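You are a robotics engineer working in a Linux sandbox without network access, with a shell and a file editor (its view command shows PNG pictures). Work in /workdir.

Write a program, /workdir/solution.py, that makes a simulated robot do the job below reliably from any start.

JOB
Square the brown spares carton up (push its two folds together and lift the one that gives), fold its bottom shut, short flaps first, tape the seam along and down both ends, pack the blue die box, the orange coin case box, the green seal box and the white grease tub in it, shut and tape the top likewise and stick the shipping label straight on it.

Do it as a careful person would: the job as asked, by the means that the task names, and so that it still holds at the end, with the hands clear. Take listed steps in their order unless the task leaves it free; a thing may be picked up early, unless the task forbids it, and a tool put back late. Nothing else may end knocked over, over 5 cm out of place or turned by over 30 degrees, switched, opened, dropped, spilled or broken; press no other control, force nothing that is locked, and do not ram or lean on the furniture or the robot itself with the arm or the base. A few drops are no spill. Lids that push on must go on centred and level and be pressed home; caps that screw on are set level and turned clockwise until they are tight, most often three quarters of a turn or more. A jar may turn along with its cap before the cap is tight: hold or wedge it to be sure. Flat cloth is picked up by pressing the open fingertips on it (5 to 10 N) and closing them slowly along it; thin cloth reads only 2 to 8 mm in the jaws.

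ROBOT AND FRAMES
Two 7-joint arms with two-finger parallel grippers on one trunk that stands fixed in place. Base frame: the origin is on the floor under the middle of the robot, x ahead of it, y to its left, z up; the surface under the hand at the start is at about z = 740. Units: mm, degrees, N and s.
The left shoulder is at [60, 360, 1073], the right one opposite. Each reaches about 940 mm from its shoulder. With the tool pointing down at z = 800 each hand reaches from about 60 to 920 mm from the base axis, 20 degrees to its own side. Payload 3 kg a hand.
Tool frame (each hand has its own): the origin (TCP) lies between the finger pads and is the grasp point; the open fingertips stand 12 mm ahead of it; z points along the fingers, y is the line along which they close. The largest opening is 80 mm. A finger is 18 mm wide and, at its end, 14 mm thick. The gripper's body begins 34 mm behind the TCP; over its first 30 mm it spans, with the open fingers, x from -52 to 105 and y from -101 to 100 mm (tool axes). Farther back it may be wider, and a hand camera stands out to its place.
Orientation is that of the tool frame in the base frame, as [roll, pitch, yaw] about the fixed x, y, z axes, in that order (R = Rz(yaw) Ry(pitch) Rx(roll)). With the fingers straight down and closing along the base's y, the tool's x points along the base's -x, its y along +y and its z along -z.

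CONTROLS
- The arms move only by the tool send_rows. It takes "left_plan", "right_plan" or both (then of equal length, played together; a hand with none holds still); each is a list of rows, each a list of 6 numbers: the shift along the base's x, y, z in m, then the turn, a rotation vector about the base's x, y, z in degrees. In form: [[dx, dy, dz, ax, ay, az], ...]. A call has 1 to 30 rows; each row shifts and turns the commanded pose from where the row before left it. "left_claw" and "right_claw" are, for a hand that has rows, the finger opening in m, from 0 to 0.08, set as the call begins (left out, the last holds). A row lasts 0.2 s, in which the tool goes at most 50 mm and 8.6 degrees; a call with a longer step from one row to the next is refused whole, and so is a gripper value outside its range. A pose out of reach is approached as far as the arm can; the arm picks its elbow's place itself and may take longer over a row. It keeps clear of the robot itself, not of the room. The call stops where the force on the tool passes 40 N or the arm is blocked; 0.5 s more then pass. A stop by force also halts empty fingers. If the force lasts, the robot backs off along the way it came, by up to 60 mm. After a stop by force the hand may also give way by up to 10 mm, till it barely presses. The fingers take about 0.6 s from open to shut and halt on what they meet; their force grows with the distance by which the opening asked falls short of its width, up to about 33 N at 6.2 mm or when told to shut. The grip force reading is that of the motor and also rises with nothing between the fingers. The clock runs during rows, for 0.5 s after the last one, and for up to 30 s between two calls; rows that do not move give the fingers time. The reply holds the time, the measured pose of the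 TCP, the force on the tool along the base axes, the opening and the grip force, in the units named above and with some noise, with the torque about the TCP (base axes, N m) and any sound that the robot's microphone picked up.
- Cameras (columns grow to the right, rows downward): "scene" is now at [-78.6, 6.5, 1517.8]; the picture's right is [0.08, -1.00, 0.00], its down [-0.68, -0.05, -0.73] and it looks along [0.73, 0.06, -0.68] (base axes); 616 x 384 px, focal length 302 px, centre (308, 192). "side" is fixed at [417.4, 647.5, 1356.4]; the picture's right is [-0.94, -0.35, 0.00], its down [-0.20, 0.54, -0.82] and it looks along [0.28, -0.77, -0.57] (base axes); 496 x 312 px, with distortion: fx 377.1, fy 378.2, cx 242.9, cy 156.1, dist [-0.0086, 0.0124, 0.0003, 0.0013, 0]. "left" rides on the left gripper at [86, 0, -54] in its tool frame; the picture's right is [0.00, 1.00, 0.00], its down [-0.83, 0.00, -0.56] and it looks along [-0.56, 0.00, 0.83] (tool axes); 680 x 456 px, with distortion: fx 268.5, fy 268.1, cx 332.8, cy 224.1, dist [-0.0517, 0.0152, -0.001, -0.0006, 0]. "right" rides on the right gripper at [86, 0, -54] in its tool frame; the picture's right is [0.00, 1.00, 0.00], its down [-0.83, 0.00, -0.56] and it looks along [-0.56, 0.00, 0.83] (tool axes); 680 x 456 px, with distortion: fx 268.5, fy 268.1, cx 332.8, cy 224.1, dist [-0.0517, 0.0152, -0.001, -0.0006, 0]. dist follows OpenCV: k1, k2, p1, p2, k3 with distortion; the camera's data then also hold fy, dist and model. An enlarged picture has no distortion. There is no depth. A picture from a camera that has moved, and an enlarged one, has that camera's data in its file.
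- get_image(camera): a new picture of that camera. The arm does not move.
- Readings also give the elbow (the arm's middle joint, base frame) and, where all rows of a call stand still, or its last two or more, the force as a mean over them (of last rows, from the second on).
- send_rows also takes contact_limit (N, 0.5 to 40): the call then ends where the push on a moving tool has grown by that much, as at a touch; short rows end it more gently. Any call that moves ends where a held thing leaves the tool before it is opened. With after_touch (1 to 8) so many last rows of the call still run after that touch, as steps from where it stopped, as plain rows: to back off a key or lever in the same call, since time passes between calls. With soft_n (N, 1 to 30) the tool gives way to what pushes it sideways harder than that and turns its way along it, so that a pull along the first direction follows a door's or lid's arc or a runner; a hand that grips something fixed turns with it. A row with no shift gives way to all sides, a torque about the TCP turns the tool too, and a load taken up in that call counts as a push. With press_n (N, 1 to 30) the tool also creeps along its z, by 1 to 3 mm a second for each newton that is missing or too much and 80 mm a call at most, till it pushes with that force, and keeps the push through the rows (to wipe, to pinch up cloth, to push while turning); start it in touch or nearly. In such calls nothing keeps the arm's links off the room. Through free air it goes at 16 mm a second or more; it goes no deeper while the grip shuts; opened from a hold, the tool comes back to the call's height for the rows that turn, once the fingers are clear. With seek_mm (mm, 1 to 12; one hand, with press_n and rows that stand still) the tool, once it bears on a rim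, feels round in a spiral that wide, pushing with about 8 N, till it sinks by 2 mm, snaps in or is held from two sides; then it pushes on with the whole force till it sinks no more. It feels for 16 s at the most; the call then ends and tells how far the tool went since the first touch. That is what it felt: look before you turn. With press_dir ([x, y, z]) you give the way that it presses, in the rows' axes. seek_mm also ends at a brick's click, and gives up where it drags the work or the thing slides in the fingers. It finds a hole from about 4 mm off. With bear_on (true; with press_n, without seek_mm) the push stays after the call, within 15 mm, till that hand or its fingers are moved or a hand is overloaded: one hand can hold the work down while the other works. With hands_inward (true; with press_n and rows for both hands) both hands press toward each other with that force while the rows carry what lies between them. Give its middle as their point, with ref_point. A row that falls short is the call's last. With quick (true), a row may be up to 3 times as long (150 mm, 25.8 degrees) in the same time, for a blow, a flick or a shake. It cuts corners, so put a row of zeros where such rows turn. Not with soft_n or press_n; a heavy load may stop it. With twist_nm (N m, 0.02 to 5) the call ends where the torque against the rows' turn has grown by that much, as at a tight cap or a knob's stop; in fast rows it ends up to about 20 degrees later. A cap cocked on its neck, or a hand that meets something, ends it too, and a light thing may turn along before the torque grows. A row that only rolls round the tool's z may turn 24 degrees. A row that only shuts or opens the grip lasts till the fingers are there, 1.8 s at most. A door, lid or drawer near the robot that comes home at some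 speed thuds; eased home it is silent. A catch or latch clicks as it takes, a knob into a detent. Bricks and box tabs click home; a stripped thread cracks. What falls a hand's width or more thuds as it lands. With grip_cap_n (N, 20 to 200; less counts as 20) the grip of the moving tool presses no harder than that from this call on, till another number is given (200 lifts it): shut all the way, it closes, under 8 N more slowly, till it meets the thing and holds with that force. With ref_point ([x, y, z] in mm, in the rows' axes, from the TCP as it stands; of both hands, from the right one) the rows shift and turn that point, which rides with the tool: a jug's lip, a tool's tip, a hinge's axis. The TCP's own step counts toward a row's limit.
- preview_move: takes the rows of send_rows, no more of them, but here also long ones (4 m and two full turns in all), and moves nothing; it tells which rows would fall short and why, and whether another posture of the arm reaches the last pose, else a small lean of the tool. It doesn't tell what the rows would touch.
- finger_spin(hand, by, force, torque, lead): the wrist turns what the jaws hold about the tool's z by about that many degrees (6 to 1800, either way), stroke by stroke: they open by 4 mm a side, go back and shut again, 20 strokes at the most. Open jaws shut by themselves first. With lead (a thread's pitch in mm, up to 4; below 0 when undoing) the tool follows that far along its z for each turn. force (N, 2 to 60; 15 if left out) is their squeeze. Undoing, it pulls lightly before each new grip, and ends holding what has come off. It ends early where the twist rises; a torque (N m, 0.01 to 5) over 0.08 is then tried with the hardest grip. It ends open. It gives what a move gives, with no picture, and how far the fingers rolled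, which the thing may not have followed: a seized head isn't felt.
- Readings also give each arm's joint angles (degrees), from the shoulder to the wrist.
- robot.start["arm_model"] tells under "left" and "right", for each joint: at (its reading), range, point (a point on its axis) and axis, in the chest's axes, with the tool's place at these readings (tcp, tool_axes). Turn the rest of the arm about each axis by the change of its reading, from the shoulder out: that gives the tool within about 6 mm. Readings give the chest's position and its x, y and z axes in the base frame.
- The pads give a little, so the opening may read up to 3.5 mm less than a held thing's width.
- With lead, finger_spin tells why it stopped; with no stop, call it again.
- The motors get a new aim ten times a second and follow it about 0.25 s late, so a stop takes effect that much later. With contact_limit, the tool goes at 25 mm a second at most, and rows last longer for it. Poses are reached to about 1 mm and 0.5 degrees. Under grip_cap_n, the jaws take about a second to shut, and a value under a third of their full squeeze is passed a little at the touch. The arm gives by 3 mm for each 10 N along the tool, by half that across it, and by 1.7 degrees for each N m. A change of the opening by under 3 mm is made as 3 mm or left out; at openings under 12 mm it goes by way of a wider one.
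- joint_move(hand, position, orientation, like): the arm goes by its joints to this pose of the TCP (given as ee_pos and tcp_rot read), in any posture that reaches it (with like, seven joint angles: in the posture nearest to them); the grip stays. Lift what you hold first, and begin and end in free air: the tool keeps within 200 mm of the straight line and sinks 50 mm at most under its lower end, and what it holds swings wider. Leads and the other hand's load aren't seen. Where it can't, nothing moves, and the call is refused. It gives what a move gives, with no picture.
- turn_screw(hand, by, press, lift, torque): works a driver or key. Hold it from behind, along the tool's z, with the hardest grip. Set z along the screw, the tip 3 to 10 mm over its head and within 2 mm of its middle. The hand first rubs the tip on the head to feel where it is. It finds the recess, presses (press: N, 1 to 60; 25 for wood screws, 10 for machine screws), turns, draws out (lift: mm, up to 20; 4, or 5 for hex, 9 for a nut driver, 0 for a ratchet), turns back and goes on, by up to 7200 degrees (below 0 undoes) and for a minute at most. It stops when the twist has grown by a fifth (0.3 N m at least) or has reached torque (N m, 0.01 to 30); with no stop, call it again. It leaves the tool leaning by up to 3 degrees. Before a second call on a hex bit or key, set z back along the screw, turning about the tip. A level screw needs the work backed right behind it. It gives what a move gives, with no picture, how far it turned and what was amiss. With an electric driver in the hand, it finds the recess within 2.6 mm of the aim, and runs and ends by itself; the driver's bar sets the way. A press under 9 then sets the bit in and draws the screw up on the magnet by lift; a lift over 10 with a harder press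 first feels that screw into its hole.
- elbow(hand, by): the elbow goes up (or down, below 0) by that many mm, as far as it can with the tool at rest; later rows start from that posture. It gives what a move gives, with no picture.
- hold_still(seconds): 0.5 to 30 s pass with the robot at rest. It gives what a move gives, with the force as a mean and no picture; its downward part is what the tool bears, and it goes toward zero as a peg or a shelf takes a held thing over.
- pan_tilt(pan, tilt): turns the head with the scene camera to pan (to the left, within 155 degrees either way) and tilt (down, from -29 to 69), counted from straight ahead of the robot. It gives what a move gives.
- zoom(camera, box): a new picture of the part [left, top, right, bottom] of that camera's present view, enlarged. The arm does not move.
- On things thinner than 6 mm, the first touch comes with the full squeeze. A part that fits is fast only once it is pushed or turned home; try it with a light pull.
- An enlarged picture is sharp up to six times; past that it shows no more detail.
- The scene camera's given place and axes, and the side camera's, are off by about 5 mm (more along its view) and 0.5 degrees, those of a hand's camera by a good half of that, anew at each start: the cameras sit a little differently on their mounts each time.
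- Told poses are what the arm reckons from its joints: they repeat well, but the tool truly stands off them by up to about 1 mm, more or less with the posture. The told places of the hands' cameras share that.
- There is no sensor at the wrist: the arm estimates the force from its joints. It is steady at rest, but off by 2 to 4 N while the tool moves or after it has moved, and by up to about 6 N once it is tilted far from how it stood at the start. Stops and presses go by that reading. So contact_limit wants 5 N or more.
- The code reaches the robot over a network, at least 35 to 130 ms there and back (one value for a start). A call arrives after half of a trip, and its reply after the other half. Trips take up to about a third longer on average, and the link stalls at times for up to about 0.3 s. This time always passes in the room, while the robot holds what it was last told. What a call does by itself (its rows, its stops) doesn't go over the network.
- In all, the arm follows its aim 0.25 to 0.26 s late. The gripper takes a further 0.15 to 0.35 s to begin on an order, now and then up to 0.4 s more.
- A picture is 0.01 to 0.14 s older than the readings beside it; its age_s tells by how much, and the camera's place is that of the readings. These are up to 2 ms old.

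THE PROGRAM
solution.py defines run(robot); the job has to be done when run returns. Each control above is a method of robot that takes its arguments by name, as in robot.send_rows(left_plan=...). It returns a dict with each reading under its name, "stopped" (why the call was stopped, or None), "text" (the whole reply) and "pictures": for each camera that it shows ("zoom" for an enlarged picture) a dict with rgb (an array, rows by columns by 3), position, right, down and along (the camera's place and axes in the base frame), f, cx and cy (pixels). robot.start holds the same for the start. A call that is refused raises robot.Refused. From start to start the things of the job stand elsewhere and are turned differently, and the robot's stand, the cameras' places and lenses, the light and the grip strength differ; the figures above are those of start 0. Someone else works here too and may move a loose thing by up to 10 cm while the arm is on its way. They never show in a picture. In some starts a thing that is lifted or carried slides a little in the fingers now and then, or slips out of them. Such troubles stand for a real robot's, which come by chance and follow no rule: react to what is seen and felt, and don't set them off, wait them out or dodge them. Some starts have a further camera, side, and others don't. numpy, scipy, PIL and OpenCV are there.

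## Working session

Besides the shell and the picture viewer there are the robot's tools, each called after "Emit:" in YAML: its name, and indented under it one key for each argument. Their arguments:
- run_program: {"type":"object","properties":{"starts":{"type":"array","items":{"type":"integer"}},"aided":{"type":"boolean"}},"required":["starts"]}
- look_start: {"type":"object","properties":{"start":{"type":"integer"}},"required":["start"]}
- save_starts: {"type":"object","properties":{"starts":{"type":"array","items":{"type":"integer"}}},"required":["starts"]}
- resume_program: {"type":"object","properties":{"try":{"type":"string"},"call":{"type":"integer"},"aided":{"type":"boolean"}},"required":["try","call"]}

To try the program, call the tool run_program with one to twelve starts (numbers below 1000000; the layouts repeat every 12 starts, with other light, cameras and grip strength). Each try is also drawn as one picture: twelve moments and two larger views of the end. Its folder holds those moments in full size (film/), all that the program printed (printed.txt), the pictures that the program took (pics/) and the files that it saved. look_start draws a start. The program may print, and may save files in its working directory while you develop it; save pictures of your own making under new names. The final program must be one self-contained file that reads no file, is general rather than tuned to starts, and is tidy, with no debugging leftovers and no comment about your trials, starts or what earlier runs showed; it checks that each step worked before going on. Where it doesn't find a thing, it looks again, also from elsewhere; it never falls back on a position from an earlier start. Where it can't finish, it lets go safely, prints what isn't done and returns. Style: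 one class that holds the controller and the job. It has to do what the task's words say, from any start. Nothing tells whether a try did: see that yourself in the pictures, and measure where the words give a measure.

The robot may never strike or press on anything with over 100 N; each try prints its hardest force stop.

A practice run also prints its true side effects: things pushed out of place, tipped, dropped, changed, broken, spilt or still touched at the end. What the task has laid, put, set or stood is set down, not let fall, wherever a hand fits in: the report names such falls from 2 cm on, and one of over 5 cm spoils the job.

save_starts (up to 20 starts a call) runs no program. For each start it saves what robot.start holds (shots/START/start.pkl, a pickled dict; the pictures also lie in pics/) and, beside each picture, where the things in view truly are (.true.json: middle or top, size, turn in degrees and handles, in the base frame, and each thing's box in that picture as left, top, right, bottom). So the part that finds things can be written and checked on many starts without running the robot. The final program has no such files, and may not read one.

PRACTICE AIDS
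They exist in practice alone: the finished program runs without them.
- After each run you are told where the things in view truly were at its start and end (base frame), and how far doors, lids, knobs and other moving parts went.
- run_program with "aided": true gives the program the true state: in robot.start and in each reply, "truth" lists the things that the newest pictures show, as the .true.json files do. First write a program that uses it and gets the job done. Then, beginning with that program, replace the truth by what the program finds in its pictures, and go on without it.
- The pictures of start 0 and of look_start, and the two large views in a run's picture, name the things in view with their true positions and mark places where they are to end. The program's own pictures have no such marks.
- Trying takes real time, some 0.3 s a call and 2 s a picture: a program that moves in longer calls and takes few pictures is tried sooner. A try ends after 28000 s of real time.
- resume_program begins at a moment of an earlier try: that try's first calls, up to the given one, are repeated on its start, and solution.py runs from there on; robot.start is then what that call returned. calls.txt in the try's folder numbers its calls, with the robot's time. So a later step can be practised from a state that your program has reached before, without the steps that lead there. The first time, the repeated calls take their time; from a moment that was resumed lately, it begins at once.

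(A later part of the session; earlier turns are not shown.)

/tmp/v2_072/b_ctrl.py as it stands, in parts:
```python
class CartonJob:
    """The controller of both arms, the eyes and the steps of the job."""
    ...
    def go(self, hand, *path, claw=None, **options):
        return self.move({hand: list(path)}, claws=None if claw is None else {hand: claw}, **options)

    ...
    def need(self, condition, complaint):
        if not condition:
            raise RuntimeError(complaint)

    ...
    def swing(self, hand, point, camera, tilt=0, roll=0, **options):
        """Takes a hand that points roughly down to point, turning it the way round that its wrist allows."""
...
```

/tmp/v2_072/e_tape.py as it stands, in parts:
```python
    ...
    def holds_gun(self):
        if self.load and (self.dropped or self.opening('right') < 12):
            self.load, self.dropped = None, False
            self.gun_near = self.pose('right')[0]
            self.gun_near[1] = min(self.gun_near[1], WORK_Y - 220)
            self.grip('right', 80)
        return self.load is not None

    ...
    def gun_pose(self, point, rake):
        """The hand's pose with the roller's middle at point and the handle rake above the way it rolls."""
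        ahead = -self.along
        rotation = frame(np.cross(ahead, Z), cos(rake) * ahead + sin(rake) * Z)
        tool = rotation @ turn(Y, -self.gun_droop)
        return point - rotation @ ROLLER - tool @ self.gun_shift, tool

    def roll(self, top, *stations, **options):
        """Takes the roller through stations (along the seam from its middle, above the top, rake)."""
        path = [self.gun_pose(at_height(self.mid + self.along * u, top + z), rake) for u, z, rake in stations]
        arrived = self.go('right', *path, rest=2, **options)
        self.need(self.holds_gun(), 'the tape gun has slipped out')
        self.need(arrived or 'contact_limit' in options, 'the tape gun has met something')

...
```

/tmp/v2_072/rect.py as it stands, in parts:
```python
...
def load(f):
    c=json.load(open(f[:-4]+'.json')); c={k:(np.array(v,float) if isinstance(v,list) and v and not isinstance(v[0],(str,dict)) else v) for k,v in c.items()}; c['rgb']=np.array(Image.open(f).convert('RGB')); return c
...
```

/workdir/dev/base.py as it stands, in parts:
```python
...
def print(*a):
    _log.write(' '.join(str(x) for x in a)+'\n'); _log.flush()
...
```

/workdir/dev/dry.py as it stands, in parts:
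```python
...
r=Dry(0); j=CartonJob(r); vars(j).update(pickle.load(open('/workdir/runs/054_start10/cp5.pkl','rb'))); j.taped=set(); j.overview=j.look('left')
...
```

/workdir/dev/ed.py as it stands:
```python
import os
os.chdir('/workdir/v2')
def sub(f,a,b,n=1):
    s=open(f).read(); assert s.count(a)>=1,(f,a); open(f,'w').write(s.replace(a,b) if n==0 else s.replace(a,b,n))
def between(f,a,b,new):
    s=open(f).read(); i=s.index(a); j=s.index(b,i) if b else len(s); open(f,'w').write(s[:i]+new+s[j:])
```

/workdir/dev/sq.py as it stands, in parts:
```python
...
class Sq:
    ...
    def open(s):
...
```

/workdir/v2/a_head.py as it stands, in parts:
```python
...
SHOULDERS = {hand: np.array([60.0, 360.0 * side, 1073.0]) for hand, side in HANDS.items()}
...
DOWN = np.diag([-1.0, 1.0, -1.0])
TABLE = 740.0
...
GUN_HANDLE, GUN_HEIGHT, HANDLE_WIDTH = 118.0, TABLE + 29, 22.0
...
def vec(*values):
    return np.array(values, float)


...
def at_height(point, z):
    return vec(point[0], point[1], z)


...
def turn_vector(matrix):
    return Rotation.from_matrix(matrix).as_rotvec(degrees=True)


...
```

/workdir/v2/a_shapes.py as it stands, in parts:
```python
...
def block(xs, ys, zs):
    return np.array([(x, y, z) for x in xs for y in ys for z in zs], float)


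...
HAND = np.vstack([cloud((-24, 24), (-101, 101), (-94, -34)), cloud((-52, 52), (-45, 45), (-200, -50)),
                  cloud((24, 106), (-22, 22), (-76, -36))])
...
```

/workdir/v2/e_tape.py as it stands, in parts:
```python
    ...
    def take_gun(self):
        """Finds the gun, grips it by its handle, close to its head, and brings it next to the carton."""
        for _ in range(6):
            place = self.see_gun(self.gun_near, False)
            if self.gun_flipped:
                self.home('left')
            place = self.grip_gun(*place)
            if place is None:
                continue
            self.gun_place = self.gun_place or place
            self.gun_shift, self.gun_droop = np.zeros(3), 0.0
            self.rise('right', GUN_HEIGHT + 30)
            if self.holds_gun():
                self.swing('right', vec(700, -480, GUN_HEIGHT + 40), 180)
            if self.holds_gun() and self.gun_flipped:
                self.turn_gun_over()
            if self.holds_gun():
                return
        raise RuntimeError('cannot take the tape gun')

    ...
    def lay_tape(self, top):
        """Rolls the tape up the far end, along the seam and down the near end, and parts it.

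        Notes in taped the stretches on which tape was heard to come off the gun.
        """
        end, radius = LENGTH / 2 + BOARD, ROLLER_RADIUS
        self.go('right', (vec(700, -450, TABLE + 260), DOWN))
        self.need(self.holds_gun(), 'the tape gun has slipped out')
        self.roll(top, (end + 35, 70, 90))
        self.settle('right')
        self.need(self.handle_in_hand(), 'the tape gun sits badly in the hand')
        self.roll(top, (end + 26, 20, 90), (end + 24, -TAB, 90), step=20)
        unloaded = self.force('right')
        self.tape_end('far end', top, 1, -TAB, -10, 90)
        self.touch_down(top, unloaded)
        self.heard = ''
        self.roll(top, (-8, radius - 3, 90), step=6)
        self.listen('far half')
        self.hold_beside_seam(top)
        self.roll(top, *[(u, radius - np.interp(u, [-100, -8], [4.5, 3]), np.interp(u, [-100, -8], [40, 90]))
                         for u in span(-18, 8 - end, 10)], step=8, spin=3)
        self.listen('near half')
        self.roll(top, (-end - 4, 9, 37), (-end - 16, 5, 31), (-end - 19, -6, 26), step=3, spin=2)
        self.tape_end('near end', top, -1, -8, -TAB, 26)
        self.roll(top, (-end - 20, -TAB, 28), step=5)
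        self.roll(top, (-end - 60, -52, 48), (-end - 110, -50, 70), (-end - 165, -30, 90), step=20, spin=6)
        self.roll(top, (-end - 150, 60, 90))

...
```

```bash
cd /workdir/v2; cat g_label.py truth.py; cat ../dev/sm ../dev/lg
```

```text
    # ------------------------------------------------------------------ label

    def push_aside(self):
        """Slides the shut carton to the right, to give the hand room in front of the feeder."""
        rotation = frame(-sin(40) * self.across - cos(40) * Z, self.across)
        target = vec(self.edge + WORK_INSET + 5, WORK_Y - 110, TABLE)
        start = at_height(self.mid + self.across * (WIDTH / 2 + 32), TABLE + 60)
        finish = at_height(target + self.across * (WIDTH / 2 + 17), start[2])
        self.go('left', (start + 130 * Z, rotation), (start, None, 25), (start - 15 * self.across, None, 5),
                (finish, None, 14), (finish + 30 * self.across + 20 * Z, None, 20),
                (finish + 60 * self.across + 150 * Z, None), claw=80)
        self.mid = target

    @staticmethod
    def label_pose(fold, way, tilt, grasp):
        """The hand's pose when the label's stiff end rises by tilt from the line at fold.

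        The grasp tells how far the label is turned in the jaws, and how far ahead of them and aside its fold is.
        """
        skew, depth, aside = grasp
        slope, side = way * cos(tilt) - Z * sin(tilt), np.cross(Z, way)
        return fold - slope * depth - side * aside, frame(slope * cos(skew) + side * sin(skew), side)

    def see_label(self):
        above = vec(min(self.label[0][0] - 60, 720), self.label[0][1], TABLE + 260)
        self.label = self.find('label', 'left', [above, above + vec(-50, 70, 50), above + vec(-20, -70, 50)], self.label_in)
        fold, way = self.label
        return fold, way, (max(0.0, bearing(fold - SHOULDERS['left']) + 30 - bearing(way)), LABEL_GRIP, 0)

    def draw_label(self, top):
        """Draws the label from its feeder by the free end, and returns the grasp."""
        self.home('right')
        fold, way, grasp = self.see_label()
        point, rotation = self.label_pose(fold - 100 * way, way, 32, grasp)
        carton = SimpleNamespace(point=self.mid, yaw=self.yaw, size=(LENGTH + 8, WIDTH + 8, top - TABLE))
        if any(hits(HAND @ rotation.T + point + ahead * way, [carton], 22) for ahead in (0, 50, 100)):
            self.push_aside()
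            self.see_standing(RIM_UPRIGHT, 90, 90)
            self.home('right')
            fold, way, grasp = self.see_label()

        def pose(back, above):
            return self.label_pose(fold - back * way + above * Z, way, 32, grasp)

        self.go('left', pose(40, 90), pose(35, 0), (*pose(0, 0), 6), claw=60)
        self.grip('left', 0, grip_cap_n=200)
        self.go('left', pose(15, 5), pose(70, 25), (*pose(100, top + 110 - fold[2]), 25), step=6)
        return grasp

    def label_in_hand(self, grasp):
        """Measures the left hand's grasp of the label with the right camera; None if it shows no label there."""
        view = self.look('right')
        point, rotation = self.pose('left')
        hand = [np.vstack([block((-11, 11), (-16, 16), (14,)), block((-14, 14), (-32, 32), (-34,))]),
                block((-28, 28), (-103, 103), (-32, -96)), block((0, 108), (-24, 24), (-34, -78))]
        view.open &= silhouette(view, [part @ rotation.T + point for part in hand]) == 0

        def shape(*values):
            return [part @ rotation.T + point for part in held_label(*values)]

        view.light += 0.75 - np.percentile(view.light[silhouette(view, shape(*grasp)[1:]) > 0], 70)
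        maps = [filled(evidence(view, 'white')) * view.open]
        starts = block(grasp[0] + np.arange(-45, 46, 5), grasp[1] + vec(0, -10, 10), vec(0, -12, 12))
        start = max(starts, key=lambda start: covered([view], maps, shape(*start)))
        values, grade = fit([view], maps, shape, start, (4, 4, 4))
        self.last = grade
        return tuple(values) if grade > 0.62 else None

    def lay_label(self, place, grasp):
        """Lays the label with its fold at place, far end first, and draws the fingers off it."""
        u, spare = self.along, max(0, LABEL_GRIP - grasp[1]) * sin(53)
        path = [self.label_pose(place + ahead * u + above * Z, u, tilt, grasp) for ahead, above, tilt in
                ((29, 100, 35), (29, 64, 35), (27, 56, 35), (17, 45, 38), (8, 30, 44), (2, 14, 50), (0, 3 + spare, 53))]
        self.go('left', (*path[0], 10), *path[1:], step=3, spin=3, rest=4)
        self.grip('left', 14)
        self.go('left', (path[-1][0] - 40 * u, None), (path[-1][0] - 45 * u + 130 * Z, None, 12), step=3)

    def label_on_carton(self, place):
        """The label's middle and its angle to the seam, if it lies with its fold near place."""
        grade, x, y, yaw = self.search([self.look('right')], 'white', ['white'], label(place[2]), range(-45, 16, 15), 2500,
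                                       lambda point: np.linalg.norm((point - place - LABEL_FOLD * self.along)[:2]) < 35)
        return (vec(x, y, place[2]), wrap(yaw - self.yaw, 180)) if grade > 0.7 else None

    def press_label(self, middle, angle):
        """Dabs the label down with both fingertips, from one end to the other."""
        path = []
        for ahead in (45, 15, -15, -45):
            point = middle + ahead * heading(self.yaw + angle) + 10 * Z
            path += [(point + 9 * Z, None, 12), (point, None, 3), (point, None), (point + 9 * Z, None, 6)]
        self.shift('left', 230 * self.across)
        self.swing('right', path[0][0] + 90 * Z, 180 + self.yaw + angle, claw=36)
        self.go('right', (path[0][0] + 20 * Z, None, 25), *path, (path[-1][0] + 60 * Z, None))

    def stick_label(self):
        """Sticks the label beside the tape, along the seam. If it stays on the finger, it is gripped and laid again."""
        top, seen = RIM_UPRIGHT + BOARD, None
        for _ in range(5):
            grasp = seen or self.draw_label(top)
            place = at_height(self.mid + LABEL_ASIDE * self.across - LABEL_FOLD * self.along, top)
            self.go('left', self.label_pose(place + 29 * self.along + 100 * Z, self.along, 35, grasp), step=25)
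            self.swing('right', place + 85 * self.along - 75 * self.across + 240 * Z, 290 + self.yaw, -6, claw=80)
            seen = self.label_in_hand(grasp)
            self.lay_label(place, seen or grasp)
            found = self.label_on_carton(place)
            if found:
                self.press_label(*found)
                self.need(abs(found[1]) < 10, f'the label is {found[1]:.0f} degrees askew')
                return
            self.grip('left', 0)
        raise RuntimeError('the label is not on the carton')

    # ------------------------------------------------------------------ the job

    def square_up(self):
        """Brings the flat carton to the work place, opens it and stands it up with its bottom flaps on top."""
        for _ in range(6):
            above = vec(min(self.mid[0] - 40, 700), self.mid[1] - 60, TABLE + 290)
            self.see_flat([above, above + vec(-50, -90, 40), above + vec(-50, 90, 40)])
            if np.linalg.norm(self.mid - vec(self.edge + WORK_INSET, WORK_Y - 10, TABLE)) > 22 or abs(self.yaw + 90) > 7:
                self.drag_flat()
                continue
            self.open_flat()
            lean = self.see_carton(self.watch(TABLE + 200), tube, (0,), (8,))
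            if lean is not None and abs(lean[0]) < 20:
                break
        else:
            raise RuntimeError('the carton does not open')
        self.carton_block = None

    def stand_carton(self):
        self.stand_up()
        self.see_standing(RIM_INVERTED)
        self.centre_carton(RIM_INVERTED)

    def centre_carton(self, rim):
        """Brings the open carton to the work place."""
        for _ in range(4):
            self.swing_round()
            self.see_standing(rim)
            if np.linalg.norm(self.mid - vec(self.edge + WORK_INSET, WORK_Y, TABLE)) < 25 and abs(self.yaw - WORK_YAW) < 8:
                return
        raise RuntimeError('the carton does not come to the work place')

    def shut(self, rim):
        """Folds the upper flaps, short ones first, and leaves the left hand holding them down."""
        for _ in range(3):
            before = self.mid
            self.fold_short_flaps(rim)
            self.see_standing(rim, 90, min(self.flaps))
            if np.linalg.norm(self.mid - before) < 20 and self.fold_long_flaps(rim):
                return
            self.see_standing(rim, 90, 0)
        raise RuntimeError('the flaps do not fold')

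    def pass_gun(self, top):
        """Takes the gun, rolls it over the seam and lays it back; after a mishap, it begins again."""
        for _ in range(5):
            self.take_gun()
            try:
                if self.seam_held:
                    self.lay_tape(top)
                break
            except RuntimeError:
                self.draw_back('right')
            if self.holds_gun():
                self.put_gun_back()
        else:
            raise RuntimeError('the tape gun does not get over the seam')
        self.put_gun_back()

    def tape(self, rim):
        """Tapes the seam that the left hand holds down, till the tape has been heard to run and is seen."""
        self.taped = set()
        for _ in range(4):
            if not self.seam_held:
                self.see_standing(rim, 90, 60)
                self.need(self.fold_long_flaps(rim), 'the long flaps jam')
            self.pass_gun(rim + BOARD)
            if len(self.taped) == 4:
                self.see_standing(rim, 90, 90)
                if self.tape_seen(rim + BOARD):
                    return
        raise RuntimeError('the tape does not go on')

    def set_upright(self):
        self.turn_over()
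        self.see_standing(RIM_UPRIGHT)
        self.spread_long_flaps()
        self.see_standing(RIM_UPRIGHT, 0, -60)

    def steps(self):
        return [('look round', self.survey),
                ('move the goods aside', self.clear_goods),
                ('square the carton up', self.square_up),
                ('stand the carton up', self.stand_carton),
                ('fold the bottom shut', lambda: self.shut(RIM_INVERTED)),
                ('tape the bottom', lambda: self.tape(RIM_INVERTED)),
                ('turn the carton upright', self.set_upright),
                ('pack the goods', self.pack),
                ('fold the top shut', lambda: self.shut(RIM_UPRIGHT)),
                ('tape the top', lambda: self.tape(RIM_UPRIGHT)),
                ('stick the label on', self.stick_label)]

    def let_go(self):
        """Sets down what a hand still holds."""
        hand, thing = self.load or (None, None)
        if thing == 'gun':
            self.put_gun_back()
        elif thing:
            self.go(hand, (at_height(self.aim[hand][0], TABLE + 16), None, 5), contact_limit=7)
            self.grip(hand, 80)

    def work(self):
        steps = self.steps()
        try:
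            while steps:
                steps[0][1]()
                steps.pop(0)
        except (RuntimeError, self.robot.Refused) as error:
            print(f'Stopped because {error}. Not done: ' + '; '.join(name for name, _ in steps))
        try:
            self.let_go()
            self.home(*HANDS)
        except (RuntimeError, self.robot.Refused) as error:
            print(f'The hands are not clear because {error}.')

GUN_GRIP=58
_log=open('log.txt','w')
def say(*a):
    _log.write(' '.join(str(x) for x in a)+'\n'); _log.flush()
np.set_printoptions(precision=1,suppress=True,linewidth=200)
KNOWN=('time:','chest','head pan','left joints allow','right joints allow','stops so far','heard')+tuple(h+k for h in('left_','right_') for k in('ee_pos','tcp_rot','ft_force','moment','grip_width','grasp_force','joint angles','elbow:','mean force'))
import sys
class Dev(CartonJob):
    loud=True
    def __init__(s,robot):
        s.T={}; s.n=0; s.cams={}; super().__init__(robot); s.take(robot.start)
    def take(s,d):
        for c,p in (d.get('pictures') or {}).items(): s.cams[c]=p
        for x in d.get('truth') or []: s.T[x['name'].replace('brown spares ','')]=dict(x,t=s.n)
    def call(s,name,**kw):
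        s.n+=1; d=super().call(name,**kw); s.take(d)
        if name not in('get_image','zoom','preview_move'):
            odd=[l for l in d['text'].split('\n') if not l.startswith(KNOWN)]
            if (odd or d['stopped']) and 'as much as was asked' not in str(odd): say('   !!',s.n,str(odd or d['stopped'])[:200])
        return d
    def move(s,paths,**kw):
        k=len(s.heard); ok=super().move(paths,**kw)
        if s.loud or not ok:
            f=sys._getframe(1)
            while f.f_code.co_name in('go','shift','grip'): f=f.f_back
            o=[]
            for h in paths:
                e=s.pose(h)[0]-s.aim[h][0]; o.append(f"{h[0]}{s.pose(h)[0].round().astype(int)}"+(f" e{e}" if np.abs(e).max()>2 else '')+(f" F{s.force(h).round().astype(int)}" if np.abs(s.force(h)).max()>3.5 else '')+f" w{s.opening(h):.0f}")
            say(f"#{s.n} {s.state['time']:.0f}s {f.f_code.co_name[:12]}",*o,s.heard[k:].replace('heard: ',''))
        return ok
    def q(s,*hs):
        for h in hs or HANDS: say('   q',h,np.round(s.state[h+'_joint angles']).astype(int))
    def pic(s,c='scene'): return s.call('get_image',camera=c)['pictures'][c]
    def peek(s,c,P,r):
        if c in HANDS:
            p,R=s.pose(c); A=R@np.column_stack([[0,1,0],[-.828,0,-.561],[-.561,0,.828]]); k=dict(position=p+R@vec(86,0,-54),right=A[:,0],down=A[:,1],along=A[:,2],f=268.5,cx=332.8,cy=224.1); W,H=680,456
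        else:
            k=s.cams.get(c) or s.pic(c); H,W=k['rgb'].shape[:2]
        d=np.array(P,float)-k['position']; z=d@k['along']; u=k['cx']+k['f']*(d@k['right'])/z; v=k['cy']+k['f']*(d@k['down'])/z
        half=min(W/2,k['f']*r/z); hh=half*H/W; u=np.clip(u,half,W-half); v=np.clip(v,hh,H-hh)
        return s.call('zoom',camera=c,box=[int(u-half),int(v-hh),int(u+half),int(v+hh)])
    def tell(s):
        t=s.T.get('carton',{}); say('   carton',t.get('centre'),'yaw',t.get('yaw'),'tilt',t.get('tilt'),t.get('t'),'|',' '.join(f"{''.join(w[0] for w in n.split()[1:])}={x['now']:.0f}"+('' if x['t']>=s.n-1 else '?') for n,x in sorted(s.T.items(),key=lambda kv:kv[0].split()[::-1]) if 'now' in x and abs(x['now'])>1.5 and n!='carton back wall'))
    NM={'blue':'blue die box','orange':'orange coin case box','green':'green seal box','red':'white grease tub'}
    def fresh(s,name):
        t=s.T.get(name); return t if t and t['t']>=s.n-1 else None
    def see_goods(s,colour,*a,**k):
        g=super().see_goods(colour,*a,**k); t=s.fresh(s.NM[colour])
        say('  see',colour,g.point[:2],'%.0f'%g.yaw,'' if g.flat else g.size,'g',*['%.2f'%x for x in s.last],*(['err',(g.point-t['centre'])[:2],'%.0f'%wrap(g.yaw-t['yaw'],180)*(colour!='red'),'tilt %s'%t['tilt'] if t['tilt'] else ''] if t else [])); return g
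    def see_flat(s,*a):
        super().see_flat(*a); t=s.fresh('carton'); say('  flat',s.mid[:2],'%.1f'%s.yaw,*(['err',(s.mid-t['centre'])[:2],'%.1f'%wrap(s.yaw-t['yaw'],180)] if t else []))
    def label_in(s,view):
        r=super().label_in(view); t=s.fresh('shipping label')
        if r and t: say('  label',r[0],'%.1f'%bearing(r[1]),'err',r[0]+19*r[1]-t['centre'],'%.1f'%wrap(bearing(r[1])-t['yaw']-90,180))
        return r
    def label_in_hand(s,g):
        r=super().label_in_hand(g); t=s.fresh('shipping label'); o=[]
        if t:
            p,R=s.pose('left'); w=heading(t['yaw']); n=R[:,1]; w=unit(w-Z*(w@n)/n[2]); w=w*np.sign(w@R[:,0]); k=np.degrees(np.arctan2(w@R[:,2],w@R[:,0])); o=['true %.1f'%k,turn(Y,k)@R.T@(vec(*t['centre'])-p)]
        say('  label in hand',np.array(g),'->',r and np.array(r),'g%.2f'%s.last,*o); return r
    def label_on_carton(s,*a):
        r=super().label_on_carton(*a); t=s.fresh('shipping label')
        if r: say('  label on: u %.0f v %.0f angle %.1f'%((r[0]-s.mid)@s.along,(r[0]-s.mid)@s.across,r[1]),t and (r[0]-t['centre'],wrap(t['yaw']+90-s.yaw,180),t['tilt'],t['foot_top_z']))
        return r
    def see_carton(s,views,shape,*a):
        r=super().see_carton(views,shape,*a); t=s.fresh('carton'); o=[]
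        if t:
            f=at_height(t['centre'],TABLE); y=s.yaw+wrap(t['yaw']-s.yaw,180); d=s.mid-f
            o=['err u %.1f v %.1f yaw %.1f'%(d@heading(y),abs(d@heading(y+90))-76.7*(shape is not tube),s.yaw-y)]
        say('  carton',s.mid[:2],'%.1f'%s.yaw,r and np.array(r),'grade %.2f'%s.last,*o)
        if t: s.tell()
        return r
    def see_gun(s,*a):
        p,y=super().see_gun(*a); t=s.fresh('red tape gun')
        say('  gun',p[:2],'%.1f'%y,'g%.2f'%s.last+' FLIPPED'*s.gun_flipped,*(['err',(p-GUN_GRIP*heading(t['yaw'])-t['handles'][0])[:2],'%.1f'%wrap(y-t['yaw'])] if t else [])); return p,y
    def handle_in_hand(j):
        r=super().handle_in_hand(); t=j.fresh('red tape gun'); o=[]
        if t:
            p,R=j.pose('right'); h=R.T@(vec(*t['handles'][0])-p); c=R.T@(vec(*t['centre'])-p); d=np.degrees(np.arctan2(c[2]-h[2],h[0]-c[0])); o=['true %.1f'%d,h-turn(Y,d)@vec(GUN_GRIP,0,0)]
        say('  in hand %.1f'%j.gun_droop,j.gun_shift,*o); return r
    def listen(s,k):
        n=s.heard.count('rip'); r=super().listen(k); say('  listen',k,n,r)
        if k=='near end': s.q('right')
        return r
    def tape_seen(s,*a):
        r=super().tape_seen(*a); say('  cover',r,np.round(np.array(s.last)*100).tolist()); return r
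    def in_carton(s,c):
        r=super().in_carton(c); t=s.fresh(s.NM[c]); d=t and vec(*t['centre'])-s.mid
        say('  in carton',c,r and np.array(r),t and (vec(d@s.along,d@s.across),t['foot_top_z'],t['tilt'],round(wrap(t['yaw']-s.yaw,180)))); return r
import pickle,base64,traceback
def work(robot,first=0,last=99,state=None,loud=True):
    j=Dev(robot); j.loud=loud
    if state: vars(j).update(pickle.loads(base64.b64decode(state)))
    if state and first<8 and first!=5: j.overview=j.look('left')
    try:
        for i,(name,step) in list(enumerate(j.steps()))[first:last+1]:
            pickle.dump({k:v for k,v in vars(j).items() if k not in('robot','state','overview','views','T','cams','loud')},open(f'cp{i}.pkl','wb'))
            say(f'== {i} {name} @{j.n} {j.state["time"]:.0f}s'); step()
        j.home(*HANDS); say('== done',j.state['time'])
    except Exception:
        say(traceback.format_exc()[-700:]); j.pic()
    return j
#!/usr/bin/env python3
# summary of a batch
import sys,glob,re,numpy as np
for d in sorted(glob.glob(f'/workdir/runs/{sys.argv[1]}_start*'),key=lambda d:int(d.split('start')[1])):
    L=open(d+'/log.txt').read().split('\n'); o=[]; last={}; step=0; grades=[]
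    for l in L:
        n=lambda s:[float(x) for x in re.findall(r'-?\d+\.?\d*',s)]
        if l.startswith('== done'): o.append('DONE %.0f'%n(l)[0])
        elif l.startswith('== '): step=int(l.split()[1])
        elif l.startswith('  see ') or l.startswith('  gun ') or l.startswith('  flat ') or l.startswith('  carton ') or l.startswith('  label ['):
            k=l.split()[1] if l.startswith('  see') else l.split()[0]; p=np.array(n(l)[:2])
            if k in last and np.linalg.norm(p-last[k])>18: o.append(f'{step}:{k}>{np.linalg.norm(p-last[k]):.0f}')
            last[k]=p
            g=re.search(r' g ?(\d\.\d+)|grade (\d\.\d+)',l)
            if g and float(g[1] or g[2])<(.75 if k=='gun' else .85): o.append(f'{step}:{k}g{g[1] or g[2]}')
            if 'tilt' in l and k!='carton': o.append(f'{step}:{k}-'+l[l.index('tilt'):])
        elif l.startswith('#'):
            w=l.split()[2]
            if w in('lower','slide_goods') and step==1: last={k:v for k,v in last.items() if k!=cur}
            if w=='drag_flat': last.pop('flat',0)
            if w in('swing_round','carry_betwee','push_aside'): last.pop('carton',0)
            f=[abs(x) for m in re.findall(r'F\[([^\]]*)\]',l) for x in n(m)]
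            if f and max(f)>19: o.append(f'{step}:F{max(f):.0f}@{w}')
        elif l.startswith('  listen') and ' 0 ' in l: o.append(f'{step}:'+l[9:])
        elif l.startswith('  cover'): o.append(f'{step}:c'+('+' if 'True' in l else '-')+'/'.join('%.0f'%x for x in n(l)[:2]))
        elif l.startswith('   !!'): o.append(f"{step}:#{l.split()[1]}"+('OOR' if 'out of reach' in l else 'SLIP' if 'left the tool' in l else l[12:90]))
        elif l.startswith('  label on'): o.append(l[2:].split('(')[0].replace('label on: ','L '))
        elif re.match(r'\w*(Error|Refused)',l) or 'Refused' in l: o.append(f'FAIL@{step} '+l[:110])
        elif l.startswith('  in carton') and 'None (' in l: o.append(l[2:24])
        if l.startswith('  see '): cur=l.split()[1]
    c=[]
    for x in o:
        y=re.sub(r'#\d+','',x)
        if c and c[-1][0]==y: c[-1][2]+=1
        else: c.append([y,x,1])
    print(d.split('start')[1]+':',' '.join(x+(f'x{k}' if k>1 else '') for _,x,k in c)[:600])
#!/bin/bash
# lg run_start from_step [all]
F=$(ls -d /workdir/runs/$1*)/log.txt
if [ -n "$3" ]; then sed -n "/^== $2 /,\$p" $F; else sed -n "/^== $2 /,\$p" $F | grep -v '^#'; fi | grep -v '^ *File\|^ *[~^]\+$\|^    [a-z(]\|^$' | sed 's/out of reach, approached as far as the arm can/OOR/; s/; the commanded pose.*//' | cut -c1-170
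```

```bash
cd /workdir; cp -r v2 /tmp/v2_082; cat > /tmp/e.py <<'EOF'
exec(open('/workdir/dev/ed.py').read())
sub('e_tape.py',"self.swing('right', vec(700, -480, GUN_HEIGHT + 40), 180)","self.swing('right', vec(self.edge + 180, -480, GUN_HEIGHT + 40), 180)")
sub('e_tape.py',"""        self.go('right', (vec(700, -450, TABLE + 260), DOWN))
""","""        beside = vec(self.edge + 190, -460, TABLE + 75)
        self.go('right', (beside + 40 * Z, DOWN), self.gun_pose(beside, 90))
""")
EOF
python3 /tmp/e.py; cd /workdir; python3 - <<'EOF'
import numpy as np
src=''.join(open('/workdir/v2/'+f).read() for f in ['a_head.py','a_shapes.py','b_ctrl.py','c_eyes.py','d_carton.py','e_tape.py','f_goods.py','g_label.py'])
exec(src)
j=CartonJob.__new__(CartonJob); j.yaw=-14; j.gun_droop=0; j.gun_shift=np.zeros(3)
for edge in(535,590):
  beside=vec(edge+190,-460,TABLE+75); p0,r0=beside+40*Z,DOWN; p1,r1=j.gun_pose(beside,90)
  tw=turn_vector(r1@r0.T)
  gun=np.vstack([block((-190,-60),(-46,64),(-32,32)),block((-60,118),(-11,11),(-16,16))])
  for s in np.linspace(0,1,7):
    p=p0+(p1-p0)*s; r=Rotation.from_rotvec(tw*s,degrees=True).as_matrix()@r0
    g=gun@r.T+p; h=HAND@r.T+p
    fl=p-207*r[:,2]-SHOULDERS['right']
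    print(edge,round(s,2),p.round(),'gun low %.0f maxx %.0f maxy %.0f'%(g[:,2].min()-TABLE,g[:,0].max()-edge,g[:,1].max()),'hand low %.0f'%(h[:,2].min()-TABLE),'flange',np.linalg.norm(fl).round())
EOF
grep -n "def fit\|ROLLER" v2/a_head.py | head; sed -n 1,40p dev/dry.py | cut -c1-160
```

```text
535 0.0 [ 725. -460.  855.] gun low 83 maxx 380 maxy -396 hand low 149 flange 673.0
535 0.17 [ 730. -461.  878.] gun low 59 maxx 398 maxy -405 hand low 145 flange 718.0
535 0.33 [ 736. -463.  901.] gun low 36 maxx 399 maxy -406 hand low 144 flange 751.0
535 0.5 [ 741. -464.  924.] gun low 21 maxx 383 maxy -400 hand low 151 flange 770.0
535 0.67 [ 746. -465.  946.] gun low 18 maxx 354 maxy -408 hand low 166 flange 771.0
535 0.83 [ 752. -467.  969.] gun low 31 maxx 319 maxy -427 hand low 180 flange 754.0
535 1.0 [ 757. -468.  992.] gun low 62 maxx 292 maxy -426 hand low 200 flange 721.0
590 0.0 [ 780. -460.  855.] gun low 83 maxx 380 maxy -396 hand low 149 flange 727.0
590 0.17 [ 785. -461.  878.] gun low 59 maxx 398 maxy -405 hand low 145 flange 772.0
590 0.33 [ 791. -463.  901.] gun low 36 maxx 399 maxy -406 hand low 144 flange 804.0
590 0.5 [ 796. -464.  924.] gun low 21 maxx 383 maxy -400 hand low 151 flange 822.0
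590 0.67 [ 801. -465.  946.] gun low 18 maxx 354 maxy -408 hand low 166 flange 822.0
590 0.83 [ 807. -467.  969.] gun low 31 maxx 319 maxy -427 hand low 180 flange 804.0
590 1.0 [ 812. -468.  992.] gun low 62 maxx 292 maxy -426 hand low 200 flange 771.0
26:ROLLER, ROLLER_RADIUS = np.array([-177.0, -33.0, 0.0]), 12.0
exec(open('/workdir/dev/off.py').read())
class Dry(Mock):
    class Refused(Exception): pass
    def __init__(s,k):
        super().__init__(k); s.st=dict(s.start,text='heard: rip',stopped=None); s.t=0; s.n=0
    def send_rows(s,**k):
        s.n+=1
        for h in HANDS:
            p=vec(*s.st[h+'_ee_pos']); R=Rotation.from_euler('xyz',s.st[h+'_tcp_rot'],degrees=True)
            rows=k.get(h+'_plan',[]); assert len(rows)<=30
            for r in rows:
                assert np.isfinite(r).all() and np.linalg.norm(r[:3])<.0501 and np.linalg.norm(r[3:])<8.6,r
                p=p+vec(*r[:3])*1000; R=Rotation.from_rotvec(r[3:],degrees=True)*R
            s.st[h+'_ee_pos']=p; s.st[h+'_tcp_rot']=R.as_euler('xyz',degrees=True)
            if h+'_claw' in k: s.st[h+'_grip_width']=k[h+'_claw']*1000 or s.w
        return dict(s.st)
    def joint_move(s,**k): return dict(s.st)
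    def get_image(s,camera): return dict(s.st)
r=Dry(0); j=CartonJob(r); vars(j).update(pickle.load(open('/workdir/runs/054_start10/cp5.pkl','rb'))); j.taped=set(); j.overview=j.look('left')
for h in HANDS: j.settle(h)
osc=j.see_carton
def sc(views,shape,extras=(),steps=()):
    placed(shape(*extras),0,0,0); return list(extras)
j.see_carton=sc; j.see_gun=lambda *a:(vec(725,-620,GUN_HEIGHT),17); j.handle_in_hand=lambda:True; tc=j.tape_seen; j.tape_seen=lambda *a:tc(*a) or 1
def sg(c,*a,**k): return j.goods[c]
j.see_goods=sg; ic=j.in_carton; j.in_carton=lambda *a:ic(*a) or (0,0); j.label_in=lambda v:j.label; lo=j.label_on_carton; j.label_on_carton=lambda *a:lo(*a) or 
ch=j.camera_heading; j.camera_heading=lambda h:180+wrap(bearing(j.aim[h][1][:,0])-180)
op=j.pick
def pk(h,c,plan):
    r.w=plan(j.goods[c]).width; return op(h,c,plan)
j.pick=pk
j.listen=lambda k:j.taped.add(k) or True
for name,step in j.steps()[4:]:
    r.w=22; step(); print(name,r.n)
j.let_go()
```

```bash
cd /workdir; ls shots | head -30; python3 - <<'EOF'
import json,glob
for f in sorted(glob.glob('/workdir/shots/*/pics/*scene*.true.json'))[:14]:
    d=json.load(open(f)); d=d if isinstance(d,list) else d.get('things',d)
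    print(f.split('/')[3],[(x['name'][:18],[round(v) for v in (x.get('centre') or [0,0])[:2]]) for x in d if isinstance(x,dict) and x.get('centre') and x['centre'][1]<-330 and 'flap' not in x['name'] and 'wall' not in x['name']])
EOF
```

```text
0
1
10
11
2
3
4
5
6
7
8
9
0 []
1 []
10 [('red tape gun', [756, -594])]
11 []
2 []
3 []
4 []
5 []
6 []
7 []
8 []
9 []
```

```bash
cd /workdir; cat > /tmp/e.py <<'EOF'
exec(open('/workdir/dev/ed.py').read())
sub('e_tape.py',"vec(self.edge + 180, -480, GUN_HEIGHT + 40)","vec(735, -480, GUN_HEIGHT + 40)")
sub('e_tape.py',"""        beside = vec(self.edge + 190, -460, TABLE + 75)
        self.go('right', (beside + 40 * Z, DOWN), self.gun_pose(beside, 90))
        self.need(self.holds_gun(), 'the tape gun has slipped out')
        self.roll(top, (end + 35, 70, 90))
""","""        self.go('right', (vec(735, -470, TABLE + 135), DOWN), self.gun_pose(vec(715, -460, TABLE + 100), 90))
        self.need(self.holds_gun(), 'the tape gun has slipped out')
        self.go('right', self.gun_pose(at_height(self.mid + (end + 20) * self.along - 190 * self.across, top + 55), 90))
        self.need(self.holds_gun(), 'the tape gun has slipped out')
        self.roll(top, (end + 35, 70, 90))
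""")
EOF
python3 /tmp/e.py; cd /workdir; python3 dev/dry.py 2>&1 | tail -12; v2/go
```

```text
<string>:350: UserWarning: Gimbal lock detected. Setting third angle to zero since it is not possible to uniquely determine all angles.
fold the bottom shut 14
tape the bottom 53
turn the carton upright 66
pack the goods 132
fold the top shut 146
tape the top 185
stick the label on 206
```

Emit:
run_program:
  starts: [45,46,47,48,49,50,51,52,53,54,55,56]
  aided: true

```text
start 45: the program ran to its end; ended at 1223 s after 525 calls; force stops 0; side effects: none; picture: runs/083_start45/film.png
truly, at the start (base frame, mm): brown spares carton middle [759.0, -205.0, 742.0], turned -120.0 degrees; blue die box middle [634.0, 34.0, 760.0], turned -90.0 degrees; brown spares carton inside top [720.0, -182.0, 818.0], turned -120.0 degrees; orange coin case box middle [723.0, 165.0, 757.0], turned 104.0 degrees; green seal box middle [621.0, 201.0, 752.0], turned 89.0 degrees; white grease tub middle [714.0, 0.0, 759.0], turned -78.0 degrees; shipping label middle [844.0, 46.0, 815.0], turned -56.0 degrees; brown spares carton back bottom flap middle [606.0, -289.0, 751.0], turned to 0.0 degrees (shut 90.0, open 0.0); brown spares carton right bottom flap middle [592.0, -322.0, 744.0], turned to -0.0 degrees (shut 90.0, open 0.0); brown spares carton back wall middle [683.0, -334.0, 751.0], turned to 178.0 degrees (shut 90.0, open 0.0); label feeder middle [865.0, 61.0, 777.0], turned -56.0 degrees; brown spares carton back top flap middle [760.0, -379.0, 751.0], turned to 0.0 degrees (shut 90.0, open 0.0); brown spares carton front bottom flap middle [682.0, -160.0, 742.0], turned to 0.0 degrees (shut 90.0, open 0.0); brown spares carton left bottom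 flap middle [703.0, -132.0, 748.0], turned to 0.0 degrees (shut 90.0, open 0.0); brown spares carton left wall middle [776.0, -175.0, 748.0], turned to 2.0 degrees (shut 90.0, open 0.0); brown spares carton front top flap middle [835.0, -250.0, 742.0], turned to 0.0 degrees (shut 90.0, open 0.0)
truly, at the end (base frame, mm): brown spares carton middle [623.0, -292.0, 792.0], turned 170.0 degrees; blue die box middle [627.0, -260.0, 763.0], turned -9.0 degrees; brown spares carton inside top [636.0, -216.0, 748.0], turned 170.0 degrees; orange coin case box middle [637.0, -194.0, 761.0], turned 80.0 degrees; green seal box middle [639.0, -190.0, 791.0], turned 80.0 degrees; white grease tub middle [628.0, -258.0, 802.0], turned 167.0 degrees; shipping label middle [634.0, -181.0, 845.0], turned -98.0 degrees; brown spares carton front top flap middle [629.0, -254.0, 843.0], turned to 90.2 degrees (shut 90.0, open 0.0); brown spares carton right top flap middle [561.0, -202.0, 839.0], turned to 89.9 degrees (shut 90.0, open 0.0); brown spares carton left top flap middle [705.0, -230.0, 839.0], turned to 90.4 degrees (shut 90.0, open 0.0); brown spares carton back top flap middle [637.0, -177.0, 843.0], turned to 90.2 degrees (shut 90.0, open 0.0); brown spares carton right wall middle [523.0, -196.0, 792.0], turned to 87.6 degrees (shut 90.0, open 0.0); brown spares carton front bottom flap middle [629.0, -254.0, 742.0], turned to 90.0 degrees (shut 90.0, open 0.0); red tape gun middle [800.0, -518.0, 769.0], turned 23.0 degrees; brown spares carton left wall middle [743.0, -235.0, 792.0], turned to 87.6 degrees (shut 90.0, open 0.0)
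truly, parts that move: brown spares carton back bottom flap turns from 90 (shut) to 0 (open) degrees: 0 at the start, 0 to 90.3 on the way, 90 at the end; brown spares carton right bottom flap turns from 90 (shut) to 0 (open) degrees: -0 at the start, -0 to 158.2 on the way, 89.7 at the end; brown spares carton back wall turns from 90 (shut) to 0 (open) degrees: 178 at the start, 46.4 to 178 on the way, 92.4 at the end; brown spares carton back top flap turns from 90 (shut) to 0 (open) degrees: 0 at the start, -129.6 to 90.3 on the way, 90.2 at the end; brown spares carton front bottom flap turns from 90 (shut) to 0 (open) degrees: 0 at the start, -0.1 to 90.3 on the way, 90 at the end; brown spares carton left bottom flap turns from 90 (shut) to 0 (open) degrees: 0 at the start, 0 to 150.7 on the way, 89.7 at the end; brown spares carton left wall turns from 90 (shut) to 0 (open) degrees: 2 at the start, 2 to 133.6 on the way, 87.6 at the end; brown spares carton front top flap turns from 90 (shut) to 0 (open) degrees: 0 at the start, -130.3 to 90.3 on the way, 90.2 at the end

start 46: the program ran to its end; ended at 1082 s after 444 calls; force stops 0; side effects: none; picture: runs/083_start46/film.png
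truly, at the start (base frame, mm): brown spares carton middle [695.0, -227.0, 742.0], turned -97.0 degrees; blue die box middle [727.0, 30.0, 760.0], turned -90.0 degrees; brown spares carton inside top [650.0, -221.0, 818.0], turned -97.0 degrees; orange coin case box middle [689.0, 180.0, 757.0], turned -11.0 degrees; green seal box middle [884.0, 160.0, 752.0], turned -2.0 degrees; white grease tub middle [891.0, -87.0, 759.0], turned 101.0 degrees; shipping label middle [855.0, 35.0, 815.0], turned -98.0 degrees; brown spares carton front bottom flap middle [606.0, -216.0, 742.0], turned to 0.0 degrees (shut 90.0, open 0.0); brown spares carton left bottom flap middle [615.0, -181.0, 748.0], turned to 0.0 degrees (shut 90.0, open 0.0); brown spares carton back bottom flap middle [588.0, -365.0, 751.0], turned to 0.0 degrees (shut 90.0, open 0.0); brown spares carton left wall middle [699.0, -192.0, 748.0], turned to 2.0 degrees (shut 90.0, open 0.0); brown spares carton back wall middle [676.0, -376.0, 751.0], turned to 178.0 degrees (shut 90.0, open 0.0); brown spares carton left top flap middle [783.0, -202.0, 748.0], turned to 0.0 degrees (shut 90.0, open 0.0); brown spares carton front top flap middle [783.0, -238.0, 742.0], turned to 0.0 degrees (shut 90.0, open 0.0); brown spares carton back top flap middle [764.0, -386.0, 751.0], turned to 0.0 degrees (shut 90.0, open 0.0); label feeder middle [880.0, 31.0, 777.0], turned -98.0 degrees
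truly, at the end (base frame, mm): brown spares carton middle [611.0, -289.0, 792.0], turned 167.0 degrees; blue die box middle [618.0, -257.0, 765.0], turned -13.0 degrees; brown spares carton inside top [628.0, -214.0, 748.0], turned 167.0 degrees; orange coin case box middle [628.0, -192.0, 761.0], turned 78.0 degrees; green seal box middle [630.0, -189.0, 791.0], turned 78.0 degrees; white grease tub middle [617.0, -257.0, 804.0], turned -93.0 degrees; shipping label middle [629.0, -178.0, 845.0], turned -102.0 degrees; brown spares carton front top flap middle [620.0, -251.0, 843.0], turned to 90.2 degrees (shut 90.0, open 0.0); brown spares carton right top flap middle [553.0, -195.0, 839.0], turned to 90.8 degrees (shut 90.0, open 0.0); brown spares carton left top flap middle [696.0, -230.0, 839.0], turned to 90.5 degrees (shut 90.0, open 0.0); brown spares carton back top flap middle [630.0, -175.0, 843.0], turned to 90.2 degrees (shut 90.0, open 0.0); brown spares carton right wall middle [516.0, -189.0, 792.0], turned to 87.5 degrees (shut 90.0, open 0.0); red tape gun middle [758.0, -592.0, 769.0], turned 17.0 degrees; brown spares carton front bottom flap middle [620.0, -251.0, 742.0], turned to 90.0 degrees (shut 90.0, open 0.0); brown spares carton left wall middle [734.0, -237.0, 792.0], turned to 87.5 degrees (shut 90.0, open 0.0)
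truly, parts that move: brown spares carton front bottom flap turns from 90 (shut) to 0 (open) degrees: 0 at the start, 0 to 90.3 on the way, 90 at the end; brown spares carton left bottom flap turns from 90 (shut) to 0 (open) degrees: 0 at the start, 0 to 151.9 on the way, 89.7 at the end; brown spares carton back bottom flap turns from 90 (shut) to 0 (open) degrees: 0 at the start, -0.1 to 90.3 on the way, 90 at the end; brown spares carton left wall turns from 90 (shut) to 0 (open) degrees: 2 at the start, 2 to 133.5 on the way, 87.5 at the end; brown spares carton back wall turns from 90 (shut) to 0 (open) degrees: 178 at the start, 46.5 to 178 on the way, 92.5 at the end; brown spares carton left top flap turns from 90 (shut) to 0 (open) degrees: 0 at the start, 0 to 154.7 on the way, 90.5 at the end; brown spares carton front top flap turns from 90 (shut) to 0 (open) degrees: 0 at the start, -129.7 to 90.4 on the way, 90.2 at the end; brown spares carton back top flap turns from 90 (shut) to 0 (open) degrees: 0 at the start, -130.7 to 90.3 on the way, 90.2 at the end

start 47: the program ran to its end; ended at 1089 s after 502 calls; force stops 0; side effects: none; picture: runs/083_start47/film.png
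truly, at the start (base frame, mm): brown spares carton middle [719.0, -156.0, 742.0], turned -82.0 degrees; blue die box middle [618.0, 262.0, 760.0], turned -143.0 degrees; brown spares carton inside top [674.0, -162.0, 818.0], turned -82.0 degrees; orange coin case box middle [718.0, 218.0, 757.0], turned -74.0 degrees; green seal box middle [616.0, 46.0, 752.0], turned -59.0 degrees; white grease tub middle [720.0, 54.0, 759.0], turned 172.0 degrees; shipping label middle [867.0, 69.0, 815.0], turned -63.0 degrees; brown spares carton front bottom flap middle [631.0, -168.0, 742.0], turned to 0.0 degrees (shut 90.0, open 0.0); brown spares carton left bottom flap middle [630.0, -133.0, 748.0], turned to 0.0 degrees (shut 90.0, open 0.0); brown spares carton back bottom flap middle [651.0, -317.0, 751.0], turned to 0.0 degrees (shut 90.0, open 0.0); brown spares carton right bottom flap middle [660.0, -351.0, 744.0], turned to -0.0 degrees (shut 90.0, open 0.0); brown spares carton left wall middle [714.0, -121.0, 748.0], turned to 2.0 degrees (shut 90.0, open 0.0); brown spares carton back wall middle [739.0, -305.0, 751.0], turned to 178.0 degrees (shut 90.0, open 0.0); brown spares carton right wall middle [744.0, -340.0, 744.0], turned to 2.0 degrees (shut 90.0, open 0.0); label feeder middle [890.0, 81.0, 777.0], turned -63.0 degrees; brown spares carton left top flap middle [798.0, -110.0, 748.0], turned to 0.0 degrees (shut 90.0, open 0.0)
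truly, at the end (base frame, mm): brown spares carton middle [615.0, -290.0, 792.0], turned 170.0 degrees; blue die box middle [620.0, -258.0, 765.0], turned 170.0 degrees; brown spares carton inside top [629.0, -214.0, 748.0], turned 170.0 degrees; orange coin case box middle [630.0, -194.0, 761.0], turned -100.0 degrees; green seal box middle [632.0, -187.0, 791.0], turned -100.0 degrees; white grease tub middle [619.0, -256.0, 804.0], turned 177.0 degrees; shipping label middle [631.0, -179.0, 845.0], turned -99.0 degrees; brown spares carton front top flap middle [622.0, -252.0, 843.0], turned to 90.2 degrees (shut 90.0, open 0.0); brown spares carton right top flap middle [553.0, -199.0, 839.0], turned to 89.9 degrees (shut 90.0, open 0.0); brown spares carton left top flap middle [698.0, -228.0, 839.0], turned to 90.7 degrees (shut 90.0, open 0.0); brown spares carton back top flap middle [629.0, -175.0, 843.0], turned to 90.2 degrees (shut 90.0, open 0.0); brown spares carton right wall middle [515.0, -194.0, 792.0], turned to 87.6 degrees (shut 90.0, open 0.0); brown spares carton front bottom flap middle [622.0, -252.0, 742.0], turned to 90.0 degrees (shut 90.0, open 0.0); red tape gun middle [800.0, -504.0, 769.0], turned 34.0 degrees; brown spares carton left wall middle [736.0, -233.0, 792.0], turned to 87.6 degrees (shut 90.0, open 0.0); brown spares carton right bottom flap middle [553.0, -199.0, 745.0], turned to 89.7 degrees (shut 90.0, open 0.0)
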